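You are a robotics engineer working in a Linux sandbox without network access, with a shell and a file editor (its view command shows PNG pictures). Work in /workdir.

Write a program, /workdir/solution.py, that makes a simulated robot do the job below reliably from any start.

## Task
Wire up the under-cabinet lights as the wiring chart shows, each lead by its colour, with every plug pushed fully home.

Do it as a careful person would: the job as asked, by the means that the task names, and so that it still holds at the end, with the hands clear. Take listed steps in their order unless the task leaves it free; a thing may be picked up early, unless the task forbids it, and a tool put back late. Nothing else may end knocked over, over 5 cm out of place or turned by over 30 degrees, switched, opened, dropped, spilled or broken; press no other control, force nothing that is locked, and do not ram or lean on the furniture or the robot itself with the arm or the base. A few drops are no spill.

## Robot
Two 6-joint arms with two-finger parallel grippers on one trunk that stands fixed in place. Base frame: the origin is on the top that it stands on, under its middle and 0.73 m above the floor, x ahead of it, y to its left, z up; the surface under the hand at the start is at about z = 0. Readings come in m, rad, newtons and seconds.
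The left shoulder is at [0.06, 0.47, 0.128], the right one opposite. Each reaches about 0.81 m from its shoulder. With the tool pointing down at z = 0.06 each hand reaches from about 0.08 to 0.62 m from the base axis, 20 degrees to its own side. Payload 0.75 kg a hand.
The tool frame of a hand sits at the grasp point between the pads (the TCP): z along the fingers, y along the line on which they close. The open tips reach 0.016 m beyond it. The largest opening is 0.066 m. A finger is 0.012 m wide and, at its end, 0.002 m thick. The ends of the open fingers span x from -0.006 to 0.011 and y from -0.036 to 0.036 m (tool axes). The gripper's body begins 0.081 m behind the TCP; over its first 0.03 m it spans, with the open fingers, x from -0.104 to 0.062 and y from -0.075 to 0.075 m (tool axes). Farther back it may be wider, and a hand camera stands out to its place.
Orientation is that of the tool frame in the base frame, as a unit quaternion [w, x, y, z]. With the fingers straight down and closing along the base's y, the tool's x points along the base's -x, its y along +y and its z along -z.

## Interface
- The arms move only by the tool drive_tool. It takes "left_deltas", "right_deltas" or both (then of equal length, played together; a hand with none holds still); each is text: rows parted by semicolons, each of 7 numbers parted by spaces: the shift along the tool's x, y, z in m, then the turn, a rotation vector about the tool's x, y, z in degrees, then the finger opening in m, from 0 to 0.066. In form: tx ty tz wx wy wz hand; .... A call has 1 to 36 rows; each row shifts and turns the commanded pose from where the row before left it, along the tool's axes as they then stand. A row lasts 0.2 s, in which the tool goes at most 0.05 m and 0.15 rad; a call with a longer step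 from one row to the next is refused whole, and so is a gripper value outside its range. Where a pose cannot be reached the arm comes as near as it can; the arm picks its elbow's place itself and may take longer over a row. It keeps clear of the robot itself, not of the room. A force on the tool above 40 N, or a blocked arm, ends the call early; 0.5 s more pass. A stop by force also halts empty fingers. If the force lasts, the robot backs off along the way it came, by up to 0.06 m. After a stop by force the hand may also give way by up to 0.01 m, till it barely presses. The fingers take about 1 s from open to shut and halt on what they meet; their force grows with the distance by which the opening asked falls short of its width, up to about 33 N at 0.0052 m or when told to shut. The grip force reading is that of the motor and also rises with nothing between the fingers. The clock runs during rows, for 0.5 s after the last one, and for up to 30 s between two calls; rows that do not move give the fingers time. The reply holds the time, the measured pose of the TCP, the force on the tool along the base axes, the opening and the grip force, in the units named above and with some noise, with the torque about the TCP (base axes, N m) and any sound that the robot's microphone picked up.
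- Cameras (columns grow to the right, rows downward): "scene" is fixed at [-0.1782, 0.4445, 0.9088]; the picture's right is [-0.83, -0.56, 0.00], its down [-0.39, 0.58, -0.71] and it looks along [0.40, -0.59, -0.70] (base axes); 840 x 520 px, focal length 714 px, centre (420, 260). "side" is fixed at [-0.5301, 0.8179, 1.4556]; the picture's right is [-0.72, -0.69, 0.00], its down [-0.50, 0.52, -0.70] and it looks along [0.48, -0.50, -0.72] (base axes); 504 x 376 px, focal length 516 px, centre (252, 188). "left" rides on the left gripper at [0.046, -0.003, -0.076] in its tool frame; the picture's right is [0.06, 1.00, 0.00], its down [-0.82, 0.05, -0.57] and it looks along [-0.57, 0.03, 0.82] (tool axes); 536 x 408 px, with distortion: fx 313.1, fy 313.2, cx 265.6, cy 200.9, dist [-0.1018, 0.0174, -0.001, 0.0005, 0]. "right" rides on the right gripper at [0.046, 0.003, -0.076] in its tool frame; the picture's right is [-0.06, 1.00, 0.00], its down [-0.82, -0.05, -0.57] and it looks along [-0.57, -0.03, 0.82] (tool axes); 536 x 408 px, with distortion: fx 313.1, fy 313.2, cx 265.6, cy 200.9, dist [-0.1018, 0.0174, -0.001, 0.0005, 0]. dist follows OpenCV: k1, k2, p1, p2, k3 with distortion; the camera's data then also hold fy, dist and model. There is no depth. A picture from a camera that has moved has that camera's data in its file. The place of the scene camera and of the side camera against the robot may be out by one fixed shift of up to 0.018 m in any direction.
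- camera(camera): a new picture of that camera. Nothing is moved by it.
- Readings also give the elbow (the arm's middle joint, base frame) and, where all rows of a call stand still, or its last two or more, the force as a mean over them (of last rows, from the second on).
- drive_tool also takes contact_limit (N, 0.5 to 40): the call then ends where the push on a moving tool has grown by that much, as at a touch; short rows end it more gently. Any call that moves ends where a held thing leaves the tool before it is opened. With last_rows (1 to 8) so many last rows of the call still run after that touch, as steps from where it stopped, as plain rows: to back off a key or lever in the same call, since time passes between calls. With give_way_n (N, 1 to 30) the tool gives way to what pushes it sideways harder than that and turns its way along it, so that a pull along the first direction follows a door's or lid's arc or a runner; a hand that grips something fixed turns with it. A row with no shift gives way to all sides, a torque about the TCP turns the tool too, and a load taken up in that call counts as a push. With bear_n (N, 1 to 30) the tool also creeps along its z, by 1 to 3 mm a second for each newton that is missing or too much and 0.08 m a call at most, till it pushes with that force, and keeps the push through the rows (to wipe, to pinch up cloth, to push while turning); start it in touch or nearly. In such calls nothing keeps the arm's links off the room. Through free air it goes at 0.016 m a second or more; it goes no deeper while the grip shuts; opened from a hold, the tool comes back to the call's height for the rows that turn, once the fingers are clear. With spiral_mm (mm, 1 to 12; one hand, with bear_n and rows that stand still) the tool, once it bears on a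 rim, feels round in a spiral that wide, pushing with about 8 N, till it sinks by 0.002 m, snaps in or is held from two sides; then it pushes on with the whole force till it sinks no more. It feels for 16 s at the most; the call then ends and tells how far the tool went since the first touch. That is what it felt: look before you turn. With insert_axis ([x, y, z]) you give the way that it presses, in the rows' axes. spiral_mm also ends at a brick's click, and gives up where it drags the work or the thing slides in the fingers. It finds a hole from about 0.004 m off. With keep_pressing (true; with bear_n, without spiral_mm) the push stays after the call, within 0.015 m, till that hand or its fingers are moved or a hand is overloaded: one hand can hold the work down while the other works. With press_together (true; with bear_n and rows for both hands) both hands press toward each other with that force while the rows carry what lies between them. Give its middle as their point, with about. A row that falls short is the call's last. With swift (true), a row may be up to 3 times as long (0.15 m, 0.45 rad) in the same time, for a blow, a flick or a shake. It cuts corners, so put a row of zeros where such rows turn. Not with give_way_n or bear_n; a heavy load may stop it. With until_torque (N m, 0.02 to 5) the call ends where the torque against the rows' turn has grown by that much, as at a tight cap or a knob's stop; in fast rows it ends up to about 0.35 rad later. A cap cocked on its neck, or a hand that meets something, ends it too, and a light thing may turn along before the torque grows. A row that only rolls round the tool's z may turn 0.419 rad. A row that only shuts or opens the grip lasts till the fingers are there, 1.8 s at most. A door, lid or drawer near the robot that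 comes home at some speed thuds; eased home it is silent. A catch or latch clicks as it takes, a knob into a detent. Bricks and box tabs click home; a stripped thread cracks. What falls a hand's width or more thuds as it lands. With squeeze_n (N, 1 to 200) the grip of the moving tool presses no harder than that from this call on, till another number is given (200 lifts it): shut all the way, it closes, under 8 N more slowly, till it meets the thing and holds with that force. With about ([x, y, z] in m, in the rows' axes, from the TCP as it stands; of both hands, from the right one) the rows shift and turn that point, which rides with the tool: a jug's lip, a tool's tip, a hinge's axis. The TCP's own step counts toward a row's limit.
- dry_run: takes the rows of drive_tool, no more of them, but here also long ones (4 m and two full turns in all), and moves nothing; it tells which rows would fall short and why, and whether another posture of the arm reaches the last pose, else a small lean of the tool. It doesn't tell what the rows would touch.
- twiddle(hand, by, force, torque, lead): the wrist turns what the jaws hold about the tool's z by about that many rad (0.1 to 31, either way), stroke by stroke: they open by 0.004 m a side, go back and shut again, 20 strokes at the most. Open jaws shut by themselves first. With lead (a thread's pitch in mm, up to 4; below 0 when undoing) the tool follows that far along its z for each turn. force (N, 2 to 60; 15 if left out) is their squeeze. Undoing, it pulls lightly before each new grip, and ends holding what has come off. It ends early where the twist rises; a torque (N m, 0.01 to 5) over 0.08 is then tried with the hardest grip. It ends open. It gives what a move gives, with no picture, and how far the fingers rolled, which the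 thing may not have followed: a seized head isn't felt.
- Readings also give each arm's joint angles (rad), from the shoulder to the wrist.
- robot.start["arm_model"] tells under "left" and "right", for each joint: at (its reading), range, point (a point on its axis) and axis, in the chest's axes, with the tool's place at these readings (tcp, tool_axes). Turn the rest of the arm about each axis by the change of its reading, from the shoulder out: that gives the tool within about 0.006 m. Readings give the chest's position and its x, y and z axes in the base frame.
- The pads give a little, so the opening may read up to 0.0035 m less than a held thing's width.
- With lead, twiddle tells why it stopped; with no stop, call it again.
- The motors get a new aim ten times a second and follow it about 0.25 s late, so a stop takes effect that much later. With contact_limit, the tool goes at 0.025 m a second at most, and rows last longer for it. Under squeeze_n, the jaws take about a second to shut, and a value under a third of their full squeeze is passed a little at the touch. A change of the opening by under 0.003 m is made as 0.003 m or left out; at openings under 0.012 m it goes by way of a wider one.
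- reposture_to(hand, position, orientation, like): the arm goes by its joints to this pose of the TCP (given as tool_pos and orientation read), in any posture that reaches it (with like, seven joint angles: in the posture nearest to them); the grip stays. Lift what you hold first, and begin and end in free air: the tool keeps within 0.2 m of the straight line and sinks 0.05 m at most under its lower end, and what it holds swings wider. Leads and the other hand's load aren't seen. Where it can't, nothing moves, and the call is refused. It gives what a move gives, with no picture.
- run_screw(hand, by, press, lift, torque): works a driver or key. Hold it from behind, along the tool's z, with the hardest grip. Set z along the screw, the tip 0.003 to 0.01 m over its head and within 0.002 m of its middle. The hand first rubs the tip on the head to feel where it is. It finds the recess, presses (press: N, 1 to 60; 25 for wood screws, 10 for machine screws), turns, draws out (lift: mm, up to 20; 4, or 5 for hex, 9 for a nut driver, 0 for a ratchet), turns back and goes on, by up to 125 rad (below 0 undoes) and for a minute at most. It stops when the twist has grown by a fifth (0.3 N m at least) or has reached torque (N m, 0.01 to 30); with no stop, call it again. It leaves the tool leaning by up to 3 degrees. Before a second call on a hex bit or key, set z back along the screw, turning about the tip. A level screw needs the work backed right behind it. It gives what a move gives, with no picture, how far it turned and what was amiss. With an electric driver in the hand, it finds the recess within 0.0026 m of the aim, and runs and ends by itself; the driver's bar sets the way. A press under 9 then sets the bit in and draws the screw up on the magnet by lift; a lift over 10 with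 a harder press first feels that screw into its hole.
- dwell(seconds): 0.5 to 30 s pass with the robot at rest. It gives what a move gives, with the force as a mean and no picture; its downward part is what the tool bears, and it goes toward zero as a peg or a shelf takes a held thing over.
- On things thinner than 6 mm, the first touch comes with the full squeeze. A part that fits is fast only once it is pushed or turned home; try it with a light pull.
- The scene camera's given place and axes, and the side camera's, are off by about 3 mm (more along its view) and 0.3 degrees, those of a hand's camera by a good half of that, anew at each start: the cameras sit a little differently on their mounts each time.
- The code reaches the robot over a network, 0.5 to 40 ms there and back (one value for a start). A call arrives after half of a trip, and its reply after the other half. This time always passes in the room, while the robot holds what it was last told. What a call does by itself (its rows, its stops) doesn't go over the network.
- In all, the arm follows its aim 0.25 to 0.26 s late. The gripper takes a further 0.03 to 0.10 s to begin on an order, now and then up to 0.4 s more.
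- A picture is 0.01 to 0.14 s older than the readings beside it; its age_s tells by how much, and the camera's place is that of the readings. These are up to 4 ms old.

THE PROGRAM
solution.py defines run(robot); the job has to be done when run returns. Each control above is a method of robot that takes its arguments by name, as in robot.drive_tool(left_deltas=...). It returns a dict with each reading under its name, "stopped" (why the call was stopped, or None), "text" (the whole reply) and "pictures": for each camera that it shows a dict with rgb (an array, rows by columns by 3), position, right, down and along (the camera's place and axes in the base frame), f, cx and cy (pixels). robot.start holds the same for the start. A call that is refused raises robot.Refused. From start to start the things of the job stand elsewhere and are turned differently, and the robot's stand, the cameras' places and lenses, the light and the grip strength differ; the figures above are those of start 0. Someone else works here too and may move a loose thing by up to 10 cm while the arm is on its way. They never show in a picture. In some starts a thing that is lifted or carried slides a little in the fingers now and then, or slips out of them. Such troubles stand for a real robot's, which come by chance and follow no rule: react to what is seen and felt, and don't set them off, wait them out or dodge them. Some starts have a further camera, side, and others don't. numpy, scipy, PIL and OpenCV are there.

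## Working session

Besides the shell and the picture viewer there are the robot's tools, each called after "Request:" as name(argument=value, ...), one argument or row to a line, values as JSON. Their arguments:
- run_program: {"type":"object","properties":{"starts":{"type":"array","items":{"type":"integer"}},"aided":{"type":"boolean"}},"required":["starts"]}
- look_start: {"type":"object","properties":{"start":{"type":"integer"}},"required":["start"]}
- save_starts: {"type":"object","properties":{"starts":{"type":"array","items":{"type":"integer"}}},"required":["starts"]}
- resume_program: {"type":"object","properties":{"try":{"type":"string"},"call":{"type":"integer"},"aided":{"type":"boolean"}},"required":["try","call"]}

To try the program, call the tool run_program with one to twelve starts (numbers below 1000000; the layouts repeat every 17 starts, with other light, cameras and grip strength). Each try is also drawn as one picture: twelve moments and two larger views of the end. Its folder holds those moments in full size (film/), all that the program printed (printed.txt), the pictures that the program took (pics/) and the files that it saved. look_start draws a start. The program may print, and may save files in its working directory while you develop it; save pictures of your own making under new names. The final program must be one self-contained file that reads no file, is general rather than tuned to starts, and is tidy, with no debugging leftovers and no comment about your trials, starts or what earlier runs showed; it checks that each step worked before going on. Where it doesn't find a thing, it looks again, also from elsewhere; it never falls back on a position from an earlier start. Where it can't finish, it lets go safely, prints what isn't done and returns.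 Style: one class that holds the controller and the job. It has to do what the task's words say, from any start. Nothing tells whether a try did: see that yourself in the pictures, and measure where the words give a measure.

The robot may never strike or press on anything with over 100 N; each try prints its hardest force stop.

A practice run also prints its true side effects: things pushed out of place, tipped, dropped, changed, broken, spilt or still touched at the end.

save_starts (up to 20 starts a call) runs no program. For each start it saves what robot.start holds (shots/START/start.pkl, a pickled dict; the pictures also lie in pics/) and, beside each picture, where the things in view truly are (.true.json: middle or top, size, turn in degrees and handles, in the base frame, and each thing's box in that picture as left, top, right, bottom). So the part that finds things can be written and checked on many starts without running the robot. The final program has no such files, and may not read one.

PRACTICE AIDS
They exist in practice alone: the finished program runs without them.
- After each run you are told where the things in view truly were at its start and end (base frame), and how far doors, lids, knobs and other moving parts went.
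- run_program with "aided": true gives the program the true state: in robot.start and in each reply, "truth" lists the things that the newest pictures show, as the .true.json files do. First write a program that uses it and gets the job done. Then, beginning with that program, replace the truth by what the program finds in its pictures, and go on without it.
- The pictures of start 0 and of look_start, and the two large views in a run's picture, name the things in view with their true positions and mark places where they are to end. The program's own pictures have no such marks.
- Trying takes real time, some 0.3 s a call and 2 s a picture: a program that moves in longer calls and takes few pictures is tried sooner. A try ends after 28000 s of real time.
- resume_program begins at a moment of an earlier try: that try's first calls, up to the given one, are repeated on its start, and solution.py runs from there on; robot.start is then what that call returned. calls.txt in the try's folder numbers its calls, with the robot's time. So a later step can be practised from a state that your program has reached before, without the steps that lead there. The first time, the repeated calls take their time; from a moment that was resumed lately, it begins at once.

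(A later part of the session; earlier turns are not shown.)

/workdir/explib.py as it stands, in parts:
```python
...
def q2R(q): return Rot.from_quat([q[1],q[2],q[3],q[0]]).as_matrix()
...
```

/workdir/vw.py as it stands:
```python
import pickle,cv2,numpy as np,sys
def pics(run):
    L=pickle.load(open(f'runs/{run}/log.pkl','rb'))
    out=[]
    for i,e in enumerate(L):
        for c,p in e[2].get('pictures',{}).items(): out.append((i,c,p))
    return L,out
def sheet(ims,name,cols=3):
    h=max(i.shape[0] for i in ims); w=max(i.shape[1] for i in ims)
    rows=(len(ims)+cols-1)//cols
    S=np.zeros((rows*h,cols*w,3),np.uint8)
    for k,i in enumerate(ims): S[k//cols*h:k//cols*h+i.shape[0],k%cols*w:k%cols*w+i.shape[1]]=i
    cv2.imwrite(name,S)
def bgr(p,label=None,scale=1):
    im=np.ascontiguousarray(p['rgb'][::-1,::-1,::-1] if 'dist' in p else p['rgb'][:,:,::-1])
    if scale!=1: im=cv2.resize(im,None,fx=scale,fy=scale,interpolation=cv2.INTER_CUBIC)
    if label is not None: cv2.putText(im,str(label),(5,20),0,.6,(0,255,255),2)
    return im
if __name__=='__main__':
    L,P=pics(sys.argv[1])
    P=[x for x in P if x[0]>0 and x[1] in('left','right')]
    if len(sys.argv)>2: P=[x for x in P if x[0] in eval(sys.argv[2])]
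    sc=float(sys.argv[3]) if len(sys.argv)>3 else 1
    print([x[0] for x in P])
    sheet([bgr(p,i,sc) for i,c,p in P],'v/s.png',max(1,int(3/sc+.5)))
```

Request:
run_program(
  starts=[0,1,5,8],
  aided=true,
)

```text
start 0: the program ran to its end; ended at 54 s after 89 calls; force stops 0; side effects: none; picture: runs/003_start0/film.png
truly, at the start (base frame, m): black lead middle [0.325, -0.023, 0.003]; black plug middle [0.41, -0.026, 0.006], turned -127.0 degrees; black plug middle [0.379, -0.068, 0.006], turned -127.0 degrees; white lead middle [0.236, 0.062, 0.003]; white plug middle [0.317, 0.058, 0.006], turned -112.0 degrees; white plug middle [0.298, 0.01, 0.006], turned -112.0 degrees; red lead middle [0.261, -0.553, 0.002]; red plug middle [0.355, -0.49, 0.006], turned -69.0 degrees; red plug middle [0.373, -0.538, 0.006], turned -69.0 degrees; blue lead middle [0.3, -0.232, 0.002]; blue plug middle [0.4, -0.191, 0.006], turned -74.0 degrees; blue plug middle [0.414, -0.241, 0.006], turned -74.0 degrees; yellow lead middle [0.209, -0.288, 0.002]; yellow plug middle [0.321, -0.278, 0.006], turned -98.0 degrees; yellow plug middle [0.314, -0.33, 0.006], turned -98.0 degrees; hot water header middle [0.409, 0.527, 0.026], turned -90.0 degrees
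truly, at the end (base frame, m): black lead middle [0.325, -0.023, 0.003]; black plug middle [0.41, -0.026, 0.006], turned -127.0 degrees; black plug middle [0.379, -0.068, 0.006], turned -127.0 degrees; white lead middle [0.236, 0.062, 0.003]; white plug middle [0.317, 0.058, 0.006], turned -112.0 degrees; white plug middle [0.298, 0.01, 0.006], turned -112.0 degrees; red lead middle [0.261, -0.553, 0.002]; red plug middle [0.355, -0.49, 0.006], turned -69.0 degrees; red plug middle [0.373, -0.538, 0.006], turned -69.0 degrees; blue lead middle [0.3, -0.232, 0.002]; blue plug middle [0.4, -0.191, 0.006], turned -74.0 degrees; blue plug middle [0.414, -0.241, 0.006], turned -74.0 degrees; yellow lead middle [0.21, -0.289, 0.002]; yellow plug middle [0.321, -0.278, 0.006], turned -98.0 degrees; yellow plug middle [0.315, -0.337, 0.006], turned -103.0 degrees; blue tube middle [0.36, 0.212, 0.051], turned -90.0 degrees
] F [-5.5, -1.7, 1.7] op 0.0659 0.0 None []
57 right cmd [ 0.4  -0.19  0.07] err mm [ -8.8 -87.9 -19.7] rot [-2.35 -3.99 67.67] F [6.3, 1.8, -2.5] op 0.0659 0.1 None []
58 right cmd [ 0.4  -0.2   0.07] err mm [ -2.8 -81.2 -16.5] rot [-2.7  -4.38 67.58] F [-5.8, -0.8, 0.6] op 0.0659 0.2 None []
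60 right cmd [ 0.4  -0.21  0.07] err mm [  6.4 -75.6 -15.8] rot [-2.55 -4.49 67.5 ] F [-6.9, -1.1, 1.2] op 0.0659 0.1 None []
61 right cmd [ 0.4  -0.2   0.07] err mm [  1.4 -81.7 -19. ] rot [-2.36 -4.15 67.71] F [7.0, 2.0, -1.6] op 0.0659 0.0 None []
63 right cmd [ 0.4  -0.2   0.08] err mm [ -0.3 -82.4 -21.1] rot [-2.51 -4.07 67.35] F [5.0, 1.0, -3.6] op 0.0659 0.1 None []
64 right cmd [ 0.4  -0.2   0.07] err mm [  1.3 -81.  -12. ] rot [-2.62 -5.18 67.76] F [1.6, 0.2, 3.8] op 0.0659 0.0 None []
66 right cmd [ 0.4  -0.2   0.06] err mm [  3.  -80.8 -11.8] rot [-2.62 -5.18 67.76] F [2.3, 0.3, 3.5] op 0.0659 0.1 None []
67 right cmd [ 0.4  -0.2   0.07] err mm [  0.5 -82.6 -21.2] rot [-2.51 -3.95 67.37] F [3.9, 2.3, -4.3] op 0.0659 0.0 None []
69 right cmd [ 0.41 -0.2   0.07] err mm [ -9.5 -72.8 -17.3] rot [-2.28 -4.18 67.89] F [-4.6, -3.1, 0.7] op 0.0659 0.1 None []
70 right cmd [ 0.4  -0.2   0.07] err mm [  1.5 -80.2 -19. ] rot [-2.59 -4.26 67.63] F [6.0, 3.4, -2.8] op 0.0659 0.0 None []
72 right cmd [ 0.39 -0.2   0.07] err mm [  7.  -89.5 -19.8] rot [-2.59 -4.26 67.63] F [6.6, 3.7, -3.4] op 0.0659 0.0 None []
73 right cmd [ 0.4  -0.2   0.07] err mm [ -3.4 -82.8 -17.1] rot [-2.2  -4.15 67.65] F [-4.8, -1.7, -0.6] op 0.0659 0.1 None []
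75 right cmd [ 0.36 -0.45  0.15] err mm [246.4  37.5  -0.6] rot [-2.13 -4.45 67.35] F [-10.0, 0.9, -1.1] op 0.0659 0.1 None []
76 left cmd [0.36 0.45 0.27] err mm [ 1.6  1.5 -6.3] rot [0.23 0.8  0.  ] F [0.5, 0.7, -3.5] op 0.0659 0.0 None []
77 left cmd [0.38 0.1  0.22] err mm [-2.7  1.8 -3.8] rot [ 0.85  0.3  -0.2 ] F [-4.9, 6.6, -4.2] op 0.0659 0.0 None []
79 left cmd [0.38 0.05 0.11] err mm [0.2 1.4 1.4] rot [ 0.26 -0.28  0.32] F [0.0, -0.8, 3.3] op 0.0659 0.1 None []
81 left cmd [0.41 0.05 0.06] err mm [ 0.   3.9 -1.3] rot [ 0.87 -0.17  0.28] F [-3.4, 5.1, 1.7] op 0.0659 0.1 None []
83 left cmd [ 0.41 -0.03  0.06] err mm [ 0.2  3.7 -3.8] rot [ 0.87 -0.38 -0.09] F [-5.2, 12.4, 0.9] op 0.0659 0.0 None []
85 left cmd [0.38 0.08 0.06] err mm [ 2.4  1.5 -9.2] rot [ 1.74 -0.03  0.36] F [3.9, -8.2, -4.0] op 0.0659 0.0 None []
87 left cmd [0.4  0.05 0.06] err mm [-0.9  2.8 -3.1] rot [ 0.91 -0.51 -0.54] F [-5.0, 9.8, 0.6] op 0.0659 0.1 None []

start 1: the program ran to its end; ended at 54 s after 89 calls; force stops 4, the hardest at 63 N; side effects: none; picture: runs/003_start1/film.png
truly, at the start (base frame, m): black lead middle [0.25, -0.155, 0.003]; black plug middle [0.298, -0.09, 0.006], turned -55.0 degrees; black plug middle [0.328, -0.133, 0.006], turned -55.0 degrees; white lead middle [0.301, 0.067, 0.003]; white plug middle [0.381, 0.06, 0.006], turned -114.0 degrees; white plug middle [0.36, 0.012, 0.006], turned -114.0 degrees; red lead middle [0.285, -0.456, 0.002]; red plug middle [0.389, -0.412, 0.006], turned -80.0 degrees; red plug middle [0.398, -0.463, 0.006], turned -80.0 degrees; blue lead middle [0.309, -0.111, 0.005]; blue plug middle [0.418, -0.083, 0.006], turned -93.0 degrees; blue plug middle [0.415, -0.135, 0.006], turned -93.0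 degrees; yellow lead middle [0.215, -0.306, 0.002]; yellow plug middle [0.326, -0.325, 0.006], turned -113.0 degrees; yellow plug middle [0.305, -0.373, 0.006], turned -113.0 degrees; hot water header middle [0.409, 0.527, 0.026], turned -90.0 degrees
truly, at the end (base frame, m): black lead middle [0.25, -0.155, 0.003]; black plug middle [0.298, -0.09, 0.006], turned -55.0 degrees; black plug middle [0.328, -0.133, 0.006], turned -55.0 degrees; white lead middle [0.301, 0.067, 0.003]; white plug middle [0.381, 0.06, 0.006], turned -114.0 degrees; white plug middle [0.36, 0.012, 0.006], turned -114.0 degrees; red lead middle [0.285, -0.456, 0.002]; red plug middle [0.389, -0.412, 0.006], turned -80.0 degrees; red plug middle [0.398, -0.463, 0.006], turned -80.0 degrees; blue lead middle [0.309, -0.111, 0.005]; blue plug middle [0.418, -0.083, 0.006], turned -93.0 degrees; blue plug middle [0.415, -0.135, 0.006], turned -93.0 degrees; yellow lead middle [0.215, -0.306, 0.002]; yellow plug middle [0.326, -0.325, 0.006], turned -113.0 degrees; yellow plug middle [0.305, -0.373, 0.006], turned -113.0 degrees; blue tube middle [0.36, 0.212, 0.051], turned -90.0 degrees
-288.1  -11. ] rot [ -4.11  -1.21 -36.99] F [6.9, 2.6, -2.6] op 0.066 0.0 None []
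60 right cmd [ 0.4  -0.21  0.07] err mm [ -18.1 -285.9  -10.2] rot [ -4.03  -1.21 -36.86] F [6.7, 3.0, -1.8] op 0.066 0.1 None []
61 right cmd [ 0.4  -0.2   0.07] err mm [ -15.2 -291.9   -9.9] rot [ -4.02  -1.4  -36.46] F [-5.8, -1.9, 0.2] op 0.066 0.0 None []
63 right cmd [ 0.4  -0.2   0.08] err mm [ -16.  -292.   -15.8] rot [ -4.47  -0.59 -36.63] F [0.6, -0.1, -6.9] op 0.066 0.0 None []
64 right cmd [ 0.4  -0.2   0.07] err mm [ -12.2 -291.1   -6.2] rot [ -3.74  -1.84 -37.01] F [-0.4, -0.1, 3.6] op 0.066 0.0 None []
66 right cmd [ 0.4  -0.2   0.06] err mm [ -10.  -290.8   -6.1] rot [ -3.66  -1.95 -36.87] F [2.6, 0.7, 3.0] op 0.066 0.1 None []
67 right cmd [ 0.4  -0.2   0.07] err mm [ -13.7 -291.1  -13.6] rot [ -4.25  -1.18 -36.54] F [4.7, 0.7, -4.6] op 0.066 0.1 None []
69 right cmd [ 0.41 -0.2   0.07] err mm [ -18.5 -296.8  -11. ] rot [ -4.07  -1.33 -36.74] F [-5.5, -0.8, 1.3] op 0.066 0.1 None []
70 right cmd [ 0.4  -0.2   0.07] err mm [ -11.8 -290.2  -12.2] rot [ -4.13  -1.29 -36.5 ] F [7.1, 0.4, -3.6] op 0.066 0.0 None []
72 right cmd [ 0.39 -0.2   0.07] err mm [  -9.4 -284.5  -13.9] rot [ -3.95  -1.07 -36.7 ] F [7.2, 1.4, -2.5] op 0.066 0.0 None []
73 right cmd [ 0.4  -0.2   0.07] err mm [ -16.2 -290.4  -13.1] rot [ -4.03  -1.32 -36.84] F [-4.6, -0.4, 2.2] op 0.066 0.1 None []
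75 right cmd [ 0.36 -0.45  0.15] err mm [ -81.9 -105.1  -33.1] rot [ -5.02   0.91 -15.81] F [-20.1, 25.8, 11.4] op 0.0607 0.1 stopped in row 7 (right hand): the force on the tool passed its limit at 50 N (the readings are from after the stop); the commanded pose is now the measured one []
76 left cmd [0.36 0.45 0.27] err mm [ 4.2  0.3 -2.3] rot [ 0.11 -0.23 -0.23] F [8.4, -0.9, 3.8] op 0.066 0.0 None []
77 left cmd [0.38 0.1  0.22] err mm [-5.2  4.  -0.4] rot [ 0.78  0.19 -0.44] F [-4.6, 7.6, -4.5] op 0.066 0.0 None []
79 left cmd [0.38 0.05 0.11] err mm [0.1 2.2 2.2] rot [ 0.4  -0.28  0.25] F [0.9, -1.0, 3.5] op 0.066 0.1 None []
81 left cmd [0.41 0.05 0.06] err mm [-1.1  5.1 -0.9] rot [ 0.87 -0.06  0.28] F [-3.6, 5.8, 2.2] op 0.066 0.1 None []
83 left cmd [ 0.41 -0.03  0.06] err mm [-0.2  4.9 -4.6] rot [ 0.98 -0.28 -0.05] F [-5.0, 10.9, -0.2] op 0.066 0.0 None []
85 left cmd [0.38 0.08 0.06] err mm [  3.9   4.5 -11.9] rot [1.49 0.02 0.4 ] F [5.4, -8.0, -2.7] op 0.066 0.0 None []
87 left cmd [0.4  0.05 0.06] err mm [ 0.3  3.3 -6. ] rot [ 0.89 -0.62 -0.42] F [-5.6, 9.6, -0.2] op 0.066 0.0 None []

start 5: the program ran to its end; ended at 54 s after 89 calls; force stops 2, the hardest at 57 N; side effects: none; picture: runs/003_start5/film.png
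truly, at the start (base frame, m): black lead middle [0.274, -0.059, 0.003]; black plug middle [0.349, -0.088, 0.006], turned -130.0 degrees; black plug middle [0.316, -0.128, 0.006], turned -130.0 degrees; white lead middle [0.303, 0.092, 0.003]; white plug middle [0.381, 0.115, 0.006], turned -92.0 degrees; white plug middle [0.379, 0.063, 0.006], turned -92.0 degrees; red lead middle [0.278, -0.453, 0.002]; red plug middle [0.386, -0.42, 0.006], turned -86.0 degrees; red plug middle [0.389, -0.472, 0.006], turned -86.0 degrees; blue lead middle [0.269, -0.163, 0.002]; blue plug middle [0.379, -0.186, 0.006], turned -115.0 degrees; blue plug middle [0.357, -0.233, 0.006], turned -115.0 degrees; yellow lead middle [0.301, -0.321, 0.002]; yellow plug middle [0.406, -0.279, 0.006], turned -81.0 degrees; yellow plug middle [0.413, -0.33, 0.006], turned -81.0 degrees; hot water header middle [0.409, 0.527, 0.026], turned -90.0 degrees
truly, at the end (base frame, m): black lead middle [0.274, -0.059, 0.003]; black plug middle [0.349, -0.088, 0.006], turned -130.0 degrees; black plug middle [0.316, -0.128, 0.006], turned -130.0 degrees; white lead middle [0.303, 0.092, 0.003]; white plug middle [0.381, 0.115, 0.006], turned -92.0 degrees; white plug middle [0.379, 0.063, 0.006], turned -92.0 degrees; red lead middle [0.278, -0.453, 0.002]; red plug middle [0.386, -0.42, 0.006], turned -86.0 degrees; red plug middle [0.389, -0.472, 0.006], turned -86.0 degrees; blue lead middle [0.269, -0.163, 0.002]; blue plug middle [0.379, -0.186, 0.006], turned -115.0 degrees; blue plug middle [0.357, -0.233, 0.006], turned -115.0 degrees; yellow lead middle [0.301, -0.321, 0.002]; yellow plug middle [0.406, -0.279, 0.006], turned -81.0 degrees; yellow plug middle [0.413, -0.33, 0.006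], turned -81.0 degrees; blue tube middle [0.36, 0.212, 0.051], turned -90.0 degrees
rr mm [ -19.4 -274.    -8.5] rot [ -0.03  -3.16 -52.43] F [-5.2, -3.7, -1.0] op 0.0658 0.0 None []
58 right cmd [ 0.4  -0.2   0.07] err mm [ -25.  -266.6  -11. ] rot [ -0.55  -2.75 -52.3 ] F [5.8, 3.6, -1.8] op 0.0658 0.0 None []
60 right cmd [ 0.4  -0.21  0.07] err mm [ -33.4 -262.3  -11.1] rot [ -0.52  -2.79 -52.45] F [6.3, 2.6, -1.9] op 0.0658 0.0 None []
61 right cmd [ 0.4  -0.2   0.07] err mm [ -28.7 -269.1   -7.9] rot [ -0.11  -3.05 -52.57] F [-4.4, -3.1, -0.8] op 0.0658 0.0 None []
63 right cmd [ 0.4  -0.2   0.08] err mm [ -29.8 -269.3  -14. ] rot [ -0.89  -2.41 -52.44] F [0.3, 0.2, -6.0] op 0.0658 0.0 None []
64 right cmd [ 0.4  -0.2   0.07] err mm [ -26.1 -267.9   -5.3] rot [  0.23  -3.39 -52.43] F [0.6, 0.9, 3.5] op 0.0658 0.1 None []
66 right cmd [ 0.4  -0.2   0.06] err mm [ -24.4 -267.1   -5.3] rot [  0.23  -3.39 -52.43] F [1.0, 0.6, 3.6] op 0.0658 0.1 None []
67 right cmd [ 0.4  -0.2   0.07] err mm [ -27.9 -268.2  -13. ] rot [ -0.44  -2.64 -52.29] F [3.0, 0.8, -4.6] op 0.0658 0.0 None []
69 right cmd [ 0.41 -0.2   0.07] err mm [ -34.6 -276.9  -11.7] rot [ -0.71  -2.41 -52.61] F [-0.7, 0.4, -3.2] op 0.0658 0.1 None []
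70 right cmd [ 0.4  -0.2   0.07] err mm [ -26.  -269.5  -11.2] rot [ -0.48  -2.75 -52.18] F [5.2, 1.1, -3.3] op 0.0658 0.0 None []
72 right cmd [ 0.39 -0.2   0.07] err mm [ -20.7 -261.3  -10.5] rot [ -0.36  -2.86 -52.13] F [6.5, 1.5, -3.2] op 0.0658 0.1 None []
73 right cmd [ 0.4  -0.2   0.07] err mm [ -28.9 -270.8  -10.6] rot [ -0.74  -2.53 -52.5 ] F [1.7, 1.6, -4.0] op 0.0658 0.0 None []
75 right cmd [ 0.36 -0.45  0.15] err mm [-212.9 -135.5  -25.5] rot [  0.23  -2.68 -52.48] F [0.6, -1.2, -4.4] op 0.0658 0.0 None []
76 left cmd [0.36 0.45 0.27] err mm [ 1.2  0.4 -1.4] rot [ 0.11  0.46 -0.11] F [6.7, -1.7, 5.3] op 0.066 0.0 None []
77 left cmd [0.38 0.1  0.22] err mm [-3.   3.6 -4.9] rot [ 0.98 -0.04 -0.29] F [-5.9, 7.4, -3.5] op 0.066 0.1 None []
79 left cmd [0.38 0.05 0.11] err mm [ 1.4 -0.1  0.5] rot [ 0.29 -0.28 -0.15] F [-0.2, -1.4, 4.2] op 0.066 0.1 None []
81 left cmd [0.41 0.05 0.06] err mm [ 0.9  4.6 -4.4] rot [ 1.2  -0.02  0.02] F [-4.2, 7.2, 1.7] op 0.066 0.0 None []
83 left cmd [ 0.41 -0.03  0.06] err mm [ 1.5  2.  -9.8] rot [ 1.08 -0.28 -0.38] F [-5.6, 12.3, 1.1] op 0.066 0.0 None []
85 left cmd [0.38 0.08 0.06] err mm [ -0.5   3.1 -14.5] rot [1.6  0.   0.44] F [5.3, -9.5, -2.6] op 0.066 0.1 None []
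87 left cmd [0.4  0.05 0.06] err mm [-2.1  3.3 -4.7] rot [ 1.15 -0.73 -0.61] F [-6.2, 8.6, -0.1] op 0.066 0.1 None []

start 8: the program ran to its end; ended at 57 s after 89 calls; force stops 0; side effects: none; picture: runs/003_start8/film.png
truly, at the start (base frame, m): black lead middle [0.292, -0.007, 0.003]; black plug middle [0.37, -0.03, 0.006], turned -125.0 degrees; black plug middle [0.34, -0.072, 0.006], turned -125.0 degrees; white lead middle [0.344, 0.089, 0.003]; white plug middle [0.425, 0.09, 0.006], turned -108.0 degrees; white plug middle [0.409, 0.04, 0.006], turned -108.0 degrees; red lead middle [0.304, -0.429, 0.002]; red plug middle [0.407, -0.476, 0.006], turned -128.0 degrees; red plug middle [0.376, -0.517, 0.006], turned -128.0 degrees; blue lead middle [0.276, -0.163, 0.002]; blue plug middle [0.388, -0.152, 0.006], turned -98.0 degrees; blue plug middle [0.381, -0.203, 0.006], turned -98.0 degrees; yellow lead middle [0.314, -0.245, 0.002]; yellow plug middle [0.426, -0.25, 0.006], turned -106.0 degrees; yellow plug middle [0.412, -0.3, 0.006], turned -106.0 degrees; hot water header middle [0.409, 0.527, 0.026], turned -90.0 degrees
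truly, at the end (base frame, m): black lead middle [0.292, -0.007, 0.003]; black plug middle [0.37, -0.03, 0.006], turned -125.0 degrees; black plug middle [0.34, -0.072, 0.006], turned -125.0 degrees; white lead middle [0.344, 0.089, 0.003]; white plug middle [0.425, 0.09, 0.006], turned -108.0 degrees; white plug middle [0.409, 0.04, 0.006], turned -108.0 degrees; red lead middle [0.304, -0.429, 0.002]; red plug middle [0.407, -0.476, 0.006], turned -128.0 degrees; red plug middle [0.376, -0.517, 0.006], turned -128.0 degrees; blue lead middle [0.276, -0.163, 0.002]; blue plug middle [0.388, -0.152, 0.006], turned -98.0 degrees; blue plug middle [0.381, -0.203, 0.006], turned -98.0 degrees; yellow lead middle [0.314, -0.245, 0.002]; yellow plug middle [0.426, -0.25, 0.006], turned -106.0 degrees; yellow plug middle [0.412, -0.3, 0.006], turned -106.0 degrees; wiring chart middle [0.612, -0.207, 0.085], turned -89.0 degrees
] F [-4.8, -2.6, 0.0] op 0.0659 0.1 None []
57 right cmd [ 0.4  -0.19  0.07] err mm [-90.7 -16.7  -4.5] rot [-0.08  0.48 82.17] F [7.1, 3.7, -2.9] op 0.0659 0.0 None []
58 right cmd [ 0.4  -0.2   0.07] err mm [-84.9  -9.3  -1.9] rot [ 0.03  0.04 81.76] F [-5.0, -1.3, -1.5] op 0.0659 0.0 None []
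60 right cmd [ 0.4  -0.21  0.07] err mm [-74.8  -1.1  -1.4] rot [ 0.15 -0.08 81.77] F [-5.5, -2.7, -0.1] op 0.0659 0.1 None []
61 right cmd [ 0.4  -0.2   0.07] err mm [-81.9  -8.6  -3.6] rot [ 0.07  0.48 82.12] F [7.9, 3.4, -1.8] op 0.0659 0.2 None []
63 right cmd [ 0.4  -0.2   0.08] err mm [-84.8 -10.3  -7.2] rot [ 0.15  0.83 81.78] F [0.1, 1.1, -5.4] op 0.0659 0.0 None []
64 right cmd [ 0.4  -0.2   0.07] err mm [-81.9  -8.4   2.9] rot [-0.01 -0.51 81.9 ] F [1.9, -1.0, 3.9] op 0.0659 0.1 None []
66 right cmd [ 0.4  -0.2   0.06] err mm [-81.8  -8.2   3. ] rot [-0.01 -0.51 81.9 ] F [1.7, 0.1, 3.0] op 0.0659 0.0 None []
67 right cmd [ 0.4  -0.2   0.07] err mm [-84.8 -11.3  -7.8] rot [ 0.07  0.99 81.62] F [0.9, 2.0, -5.3] op 0.0659 0.1 None []
69 right cmd [ 0.41 -0.2   0.07] err mm [-95.1  -0.8  -1.6] rot [ 0.11  0.55 81.89] F [-3.4, -2.9, 0.3] op 0.0659 0.0 None []
70 right cmd [ 0.4  -0.2   0.07] err mm [-82.3  -7.7  -3.8] rot [-0.25  0.43 81.79] F [6.5, 4.3, -2.9] op 0.0659 0.1 None []
72 right cmd [ 0.39 -0.2   0.07] err mm [-72.8 -17.   -2.4] rot [-0.25  0.4  81.86] F [5.8, 4.3, -2.7] op 0.0659 0.1 None []
73 right cmd [ 0.4  -0.2   0.07] err mm [-85.1 -10.3  -0.3] rot [ 0.11  0.28 81.92] F [-3.3, -3.6, 0.0] op 0.0659 0.1 None []
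75 right cmd [ 0.36 -0.45  0.15] err mm [195.2 167.1  -2.1] rot [ 0.31  0.2  81.68] F [-8.6, -1.0, -1.5] op 0.0659 0.0 None []
76 left cmd [0.36 0.45 0.27] err mm [ 0.5  1.2 -7.4] rot [0.   0.8  0.11] F [-0.4, -0.7, -4.3] op 0.0659 0.1 None []
77 left cmd [0.38 0.1  0.22] err mm [-2.7  0.9 -3.5] rot [ 0.87  0.19 -0.31] F [-5.7, 8.7, -4.9] op 0.0659 0.1 None []
79 left cmd [0.38 0.05 0.11] err mm [0.9 0.7 3.2] rot [ 0.44 -0.28  0.14] F [1.2, -1.7, 3.8] op 0.0659 0.0 None []
81 left cmd [0.41 0.05 0.06] err mm [1.1 2.8 0.8] rot [ 0.76 -0.28  0.24] F [-1.1, 1.4, 2.7] op 0.0659 0.1 None []
83 left cmd [ 0.41 -0.03  0.06] err mm [-1.   4.7 -4.3] rot [ 1.16 -0.28 -0.24] F [-6.3, 12.3, 0.3] op 0.0659 0.2 None []
85 left cmd [0.38 0.08 0.06] err mm [ 2.7  1.5 -8.9] rot [1.6  0.   0.44] F [3.6, -7.9, -3.8] op 0.0659 0.0 None []
87 left cmd [0.4  0.05 0.06] err mm [ 0.   3.9 -3. ] rot [ 1.21 -0.51 -0.25] F [-5.9, 10.0, -0.9] op 0.0659 0.1 None []
```

```bash
cd /workdir; cut -c1-200 runs/003_start0/printed.txt | sed -n 14,29p; python3 - <<'E'
from vw import *
L,P=pics('003_start0')
for i in range(29,57):
    if L[i][0]=='drive_tool':
        t=L[i][2]['text'].split('\n')
        print(i,L[i][2]['clock'],L[i][2]['right_joint angles'],[x for x in t if not x.startswith(('left','right','chest','clock'))])
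E
```

```text
27 right cmd [ 0.41 -0.18  0.06] err mm [-1.4 -1.   0.3] rot [-0.11  0.3  -0.02] F [-5.4, -6.5, -0.6] op 0.0659 0.0 None []
29 right cmd [ 0.41 -0.1   0.06] err mm [-1.6 -1.5 -1. ] rot [-0.4   0.3   0.28] F [-6.4, -7.3, -0.4] op 0.0659 0.0 None []
31 right cmd [ 0.41 -0.02  0.06] err mm [-1.2 -1.7 -0.5] rot [-0.51  0.19  0.26] F [-6.3, -9.8, -0.2] op 0.0659 0.0 None []
33 right cmd [0.41  0.04  0.055] err mm [-1.7 -2.1 -3. ] rot [-0.79  0.74 -0.17] F [-4.5, -12.2, 1.6] op 0.0659 0.0 None []
35 right cmd [ 0.41  -0.06   0.055] err mm [  0.7  -1.  -11.4] rot [-1.37  0.59 -0.26] F [4.1, 10.1, -3.6] op 0.0659 0.0 None []
37 right cmd [ 0.41  -0.18   0.055] err mm [ 1.9 -0.3 -5.2] rot [-0.97  0.48 -0.35] F [5.8, 6.9, -3.9] op 0.0659 0.0 None []
39 right cmd [ 0.41  -0.3    0.055] err mm [ 1.3  1.  -1.9] rot [-0.27  0.38 -0.59] F [5.6, 4.7, -3.1] op 0.0659 0.0 None []
41 right cmd [ 0.41  -0.42   0.055] err mm [ 1.1  1.5 -1.4] rot [ 0.01  0.38 -0.36] F [5.4, 1.6, -1.5] op 0.0659 0.1 None []
43 right cmd [ 0.41  -0.5    0.055] err mm [ 1.1 35.1 -3. ] rot [-0.07 -0.13 -0.15] F [4.7, 0.8, -1.3] op 0.0659 0.0 None []
45 right cmd [ 0.38 -0.42  0.07] err mm [ 30.3 -43.6 -17.9] rot [  0.88  -4.95 -24.69] F [5.7, -1.6, -2.5] op 0.0659 0.0 None []
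47 right cmd [ 0.38 -0.36  0.07] err mm [  29.1 -102.4  -18.7] rot [-1.15 -4.52 25.06] F [4.0, -1.2, -2.4] op 0.0659 0.1 None []
49 right cmd [ 0.38 -0.15  0.07] err mm [ -60.5 -126.4  -22.3] rot [-1.01 -4.97 24.58] F [-5.0, -2.7, -0.4] op 0.0659 0.1 None []
51 right cmd [ 0.38 -0.12  0.07] err mm [ -59.7 -148.7  -20. ] rot [-2.62 -5.21 67.62] F [0.7, -1.6, 0.8] op 0.0659 0.1 None []
53 right cmd [ 0.32 -0.2   0.05] err mm [  49.7 -153.7  -18.2] rot [-2.44 -4.53 67.09] F [-5.4, 0.3, 0.4] op 0.0659 0.1 None []
55 right cmd [ 0.4  -0.2   0.07] err mm [ -3.6 -81.9 -16. ] rot [-2.32 -4.26 67.6 ] F [-5.5, -1.7, 1.7] op 0.0659 0.0 None []
57 right cmd [ 0.4  -0.19  0.07] err mm [ -8.8 -87.9 -19.7] rot [-2.35 -3.99 67.67] F [6.3, 1.8, -2.5] op 0.0659 0.1 None []
29 18.3 [0.922, 0.473, 0.0, 1.513, -0.335, 0.972, 1.079] []
31 19.3 [1.012, 0.702, 0.0, 1.11, -0.321, 1.168, 1.108] []
33 20.4 [1.161, 0.855, 0.0, 0.962, -0.702, 1.134, 1.401] []
35 21.6 [1.073, 0.565, 0.0, 1.534, -0.824, 0.885, 1.56] []
37 22.7 [0.916, 0.286, 0.0, 1.995, -0.984, 0.665, 1.658] []
39 23.8 [0.656, 0.054, 0.0, 2.325, -1.161, 0.447, 1.667] []
41 25.0 [0.229, -0.094, 0.0, 2.51, -1.26, 0.155, 1.44] []
43 26.2 [0.026, -0.106, 0.0, 2.539, -1.058, 0.023, 1.079] []
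45 27.0 [0.03, -0.11, 0.0, 2.541, -0.972, 0.021, 0.986] []
47 27.8 [0.035, -0.11, 0.0, 2.541, -0.897, 0.03, 0.92] []
49 30.2 [0.557, -0.169, 0.0, 2.611, -1.864, -0.145, 1.583] []
51 31.2 [0.648, -0.166, 0.0, 2.609, -2.011, -0.021, 1.901] []
53 32.7 [0.038, 0.024, 0.0, 2.452, -2.009, -0.616, 1.04] []
55 33.9 [0.281, 0.063, 0.0, 2.288, -2.126, -0.541, 1.388] []
```

```bash
cd /workdir
cat > vis.py <<'E'
import numpy as np, cv2
from scipy.spatial.transform import Rotation as Rot
from scipy import ndimage as ndi
np.set_printoptions(precision=4,suppress=True,linewidth=160)
def T(R=np.eye(3),p=(0,0,0)):
    M=np.eye(4); M[:3,:3]=R; M[:3,3]=p; return M
def inv(M): return T(M[:3,:3].T,-M[:3,:3].T@M[:3,3])
def twist(x): return T(Rot.from_rotvec(x[3:6]).as_matrix(),x[:3])
def untwist(M): return np.r_[M[:3,3],Rot.from_matrix(M[:3,:3]).as_rotvec()]
def ap(M,P): return P@M[:3,:3].T+M[:3,3]
class View:
    def __init__(s,pic):
        s.rgb=pic['rgb'].astype(np.float32)
        A=np.column_stack([pic['right'],pic['down'],pic['along']]); u,_,v=np.linalg.svd(A)
        s.read=T(u@v,pic['position'])
        s.f=np.array([pic['f'],pic.get('fy',pic['f'])]); s.c=np.array([pic['cx'],pic['cy']])
        s.k=np.array(pic.get('dist',np.zeros(5)),float)
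    def px(s,P):
        z=np.maximum(P[...,2],1e-3); x=np.clip(P[...,0]/z,-1.6,1.6); y=np.clip(P[...,1]/z,-1.6,1.6)
        k1,k2,p1,p2,k3=s.k; r=x*x+y*y; g=1+r*(k1+r*(k2+r*k3))
        return np.stack([x*g+2*p1*x*y+p2*(r+2*x*x),y*g+p1*(r+2*y*y)+2*p2*x*y],-1)*s.f+s.c
    def rays(s,uv):
        K=np.array([[s.f[0],0,s.c[0]],[0,s.f[1],s.c[1]],[0,0,1]])
        uv=np.asarray(uv,float)
        n=cv2.undistortPointsIter(uv.reshape(-1,1,2),K,s.k,None,None,(3,20,1e-6)).reshape(uv.shape)
        return np.concatenate([n,np.ones(uv.shape[:-1]+(1,))],-1)
    def at(s,uv,img=None):
        img=s.rgb if img is None else img
        sh=uv.shape[:-1]; m=uv.reshape(-1,2).astype(np.float32); n=len(m)
        m=np.concatenate([m,np.zeros((-n%512,2),np.float32)]).reshape(-1,512,2)
        o=cv2.remap(img,m,None,cv2.INTER_LINEAR,borderMode=cv2.BORDER_REPLICATE)
        return o.reshape((-1,)+img.shape[2:])[:n].reshape(sh+img.shape[2:])
    def inside(s,uv,m=2):
        h,w=s.rgb.shape[:2]
        return (uv[...,0]>m)&(uv[...,0]<w-1-m)&(uv[...,1]>m)&(uv[...,1]<h-1-m)
E
cat > z.py <<'E'
from vw import *
from vis import *
L,P=pics('002_start0'); D={i:p for i,c,p in P}
ims=[]
for i in (25,45,47,49):
    im=D[i]['rgb'][:,:,::-1]; im=(255*(im/255.)**0.5).astype(np.uint8)
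    im=cv2.resize(im,None,fx=1.5,fy=1.5,interpolation=cv2.INTER_CUBIC)
    for u in range(0,536,50): cv2.putText(im,str(u),(int(u*1.5),12),0,.4,(0,255,255),1); cv2.line(im,(int(u*1.5),0),(int(u*1.5),612),(0,120,120),1)
    for u in range(0,408,50): cv2.putText(im,str(u),(0,int(u*1.5)),0,.4,(0,255,255),1); cv2.line(im,(0,int(u*1.5)),(804,int(u*1.5)),(0,120,120),1)
    ims.append(im)
sheet(ims,'v/s.png',2)
E
python3 z.py
```

```text
(no output)
```

View /workdir/v/s.png

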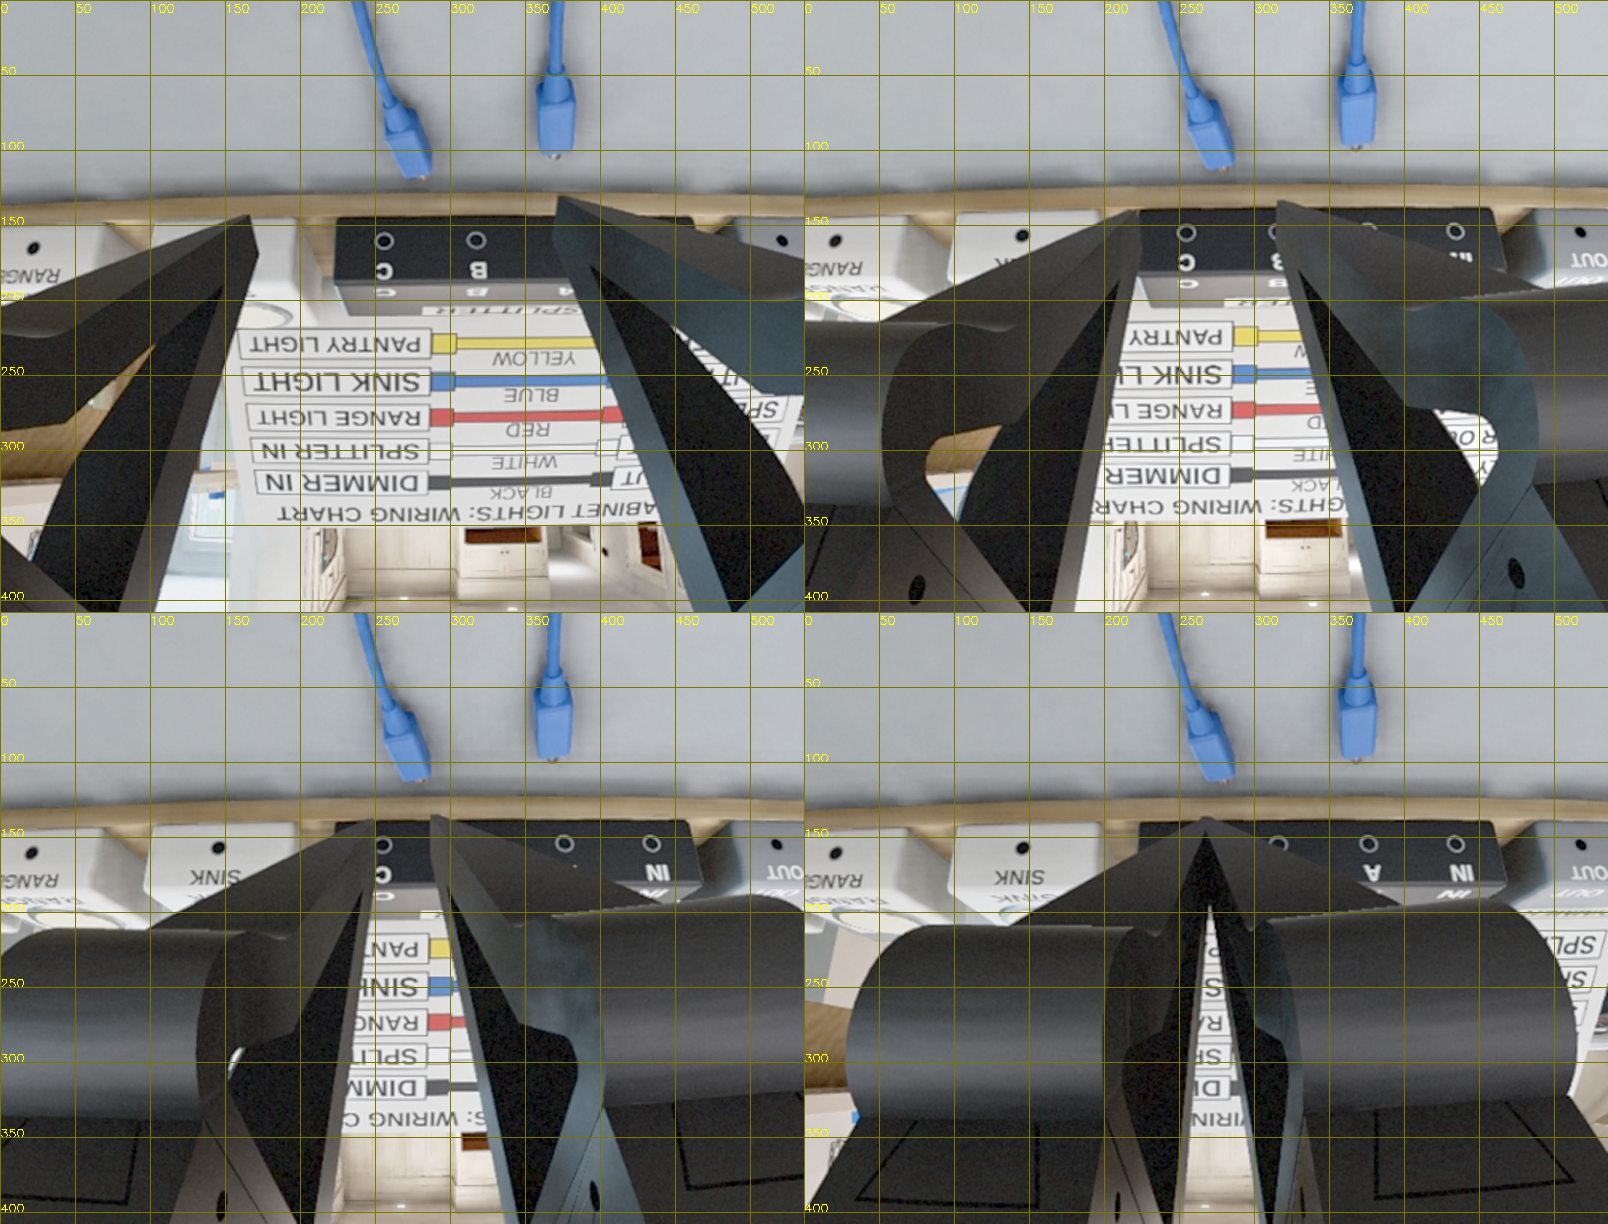

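```bash
cd /workdir; cat > z.py <<'E'
from vw import *
from vis import *
from explib import q2R
from scipy.optimize import least_squares
L,P=pics('002_start0'); D={i:p for i,c,p in P}
v=View(D[25]); o=L[24][2]; tool=T(q2R(o['right_orientation']),o['right_tool_pos'])
M=inv(tool)@v.read; print(M)
obs={'tip':[(1,.066,372,131),(1,.03,316,134),(1,.012,288,135),(-1,.066,165,143),(-1,.03,222,141),(-1,.012,249,138)],
'up':[(1,.066,368,160),(-1,.066,172,168)],
'corner':[(1,.03,461,198),(1,.012,422,196),(1,0,397,194),(-1,.03,52,214),(-1,.012,100,212),(-1,0,130,210)],
'inner':[(1,.066,481,407),(1,.03,385,407),(1,.012,330,407),(-1,.066,104,407),(-1,.03,180,407),(-1,.012,229,407)]}
for k,O in obs.items():
    def f(x): return np.concatenate([v.px(ap(inv(M),np.array([x[0],s*(op/2+x[1])+x[3],x[2]])))-[a,b] for s,op,a,b in O]+[[x[1]*(1e4 if k=='up' else 0)]])
    r=least_squares(f,[0,0,0,0]); print(k,r.x,r.fun.round(1))
E
python3 z.py
```

```text
[[-0.0582 -0.8166 -0.5742  0.0466]
 [ 0.9983 -0.047  -0.0343  0.0028]
 [ 0.001  -0.5752  0.818  -0.0763]
 [ 0.      0.      0.      1.    ]]
tip [0.0065 0.0001 0.0161 0.0012] [ 0.6  0.8 -0.   0.3 -0.5  0.7  0.9 -0.1 -1.1 -1.6  0.1 -0.2  0. ]
up [-0.0032  0.      0.0161  0.0009] [-0.  -1.   0.1  1.   0. ]
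corner [ 0.0113  0.0264 -0.027  -0.0011] [ 4.9 -3.7  0.2  0.4 -4.8  3.9  6.5 -0.7 -1.8 -0.4 -4.2  0.3  0. ]
inner [-0.018   0.0039 -0.0531  0.0023] [-5.7 -9.5 -1.6 -1.4  5.9  1.4 -7.3  1.3  4.5  4.1  2.   4.3  0. ]
```

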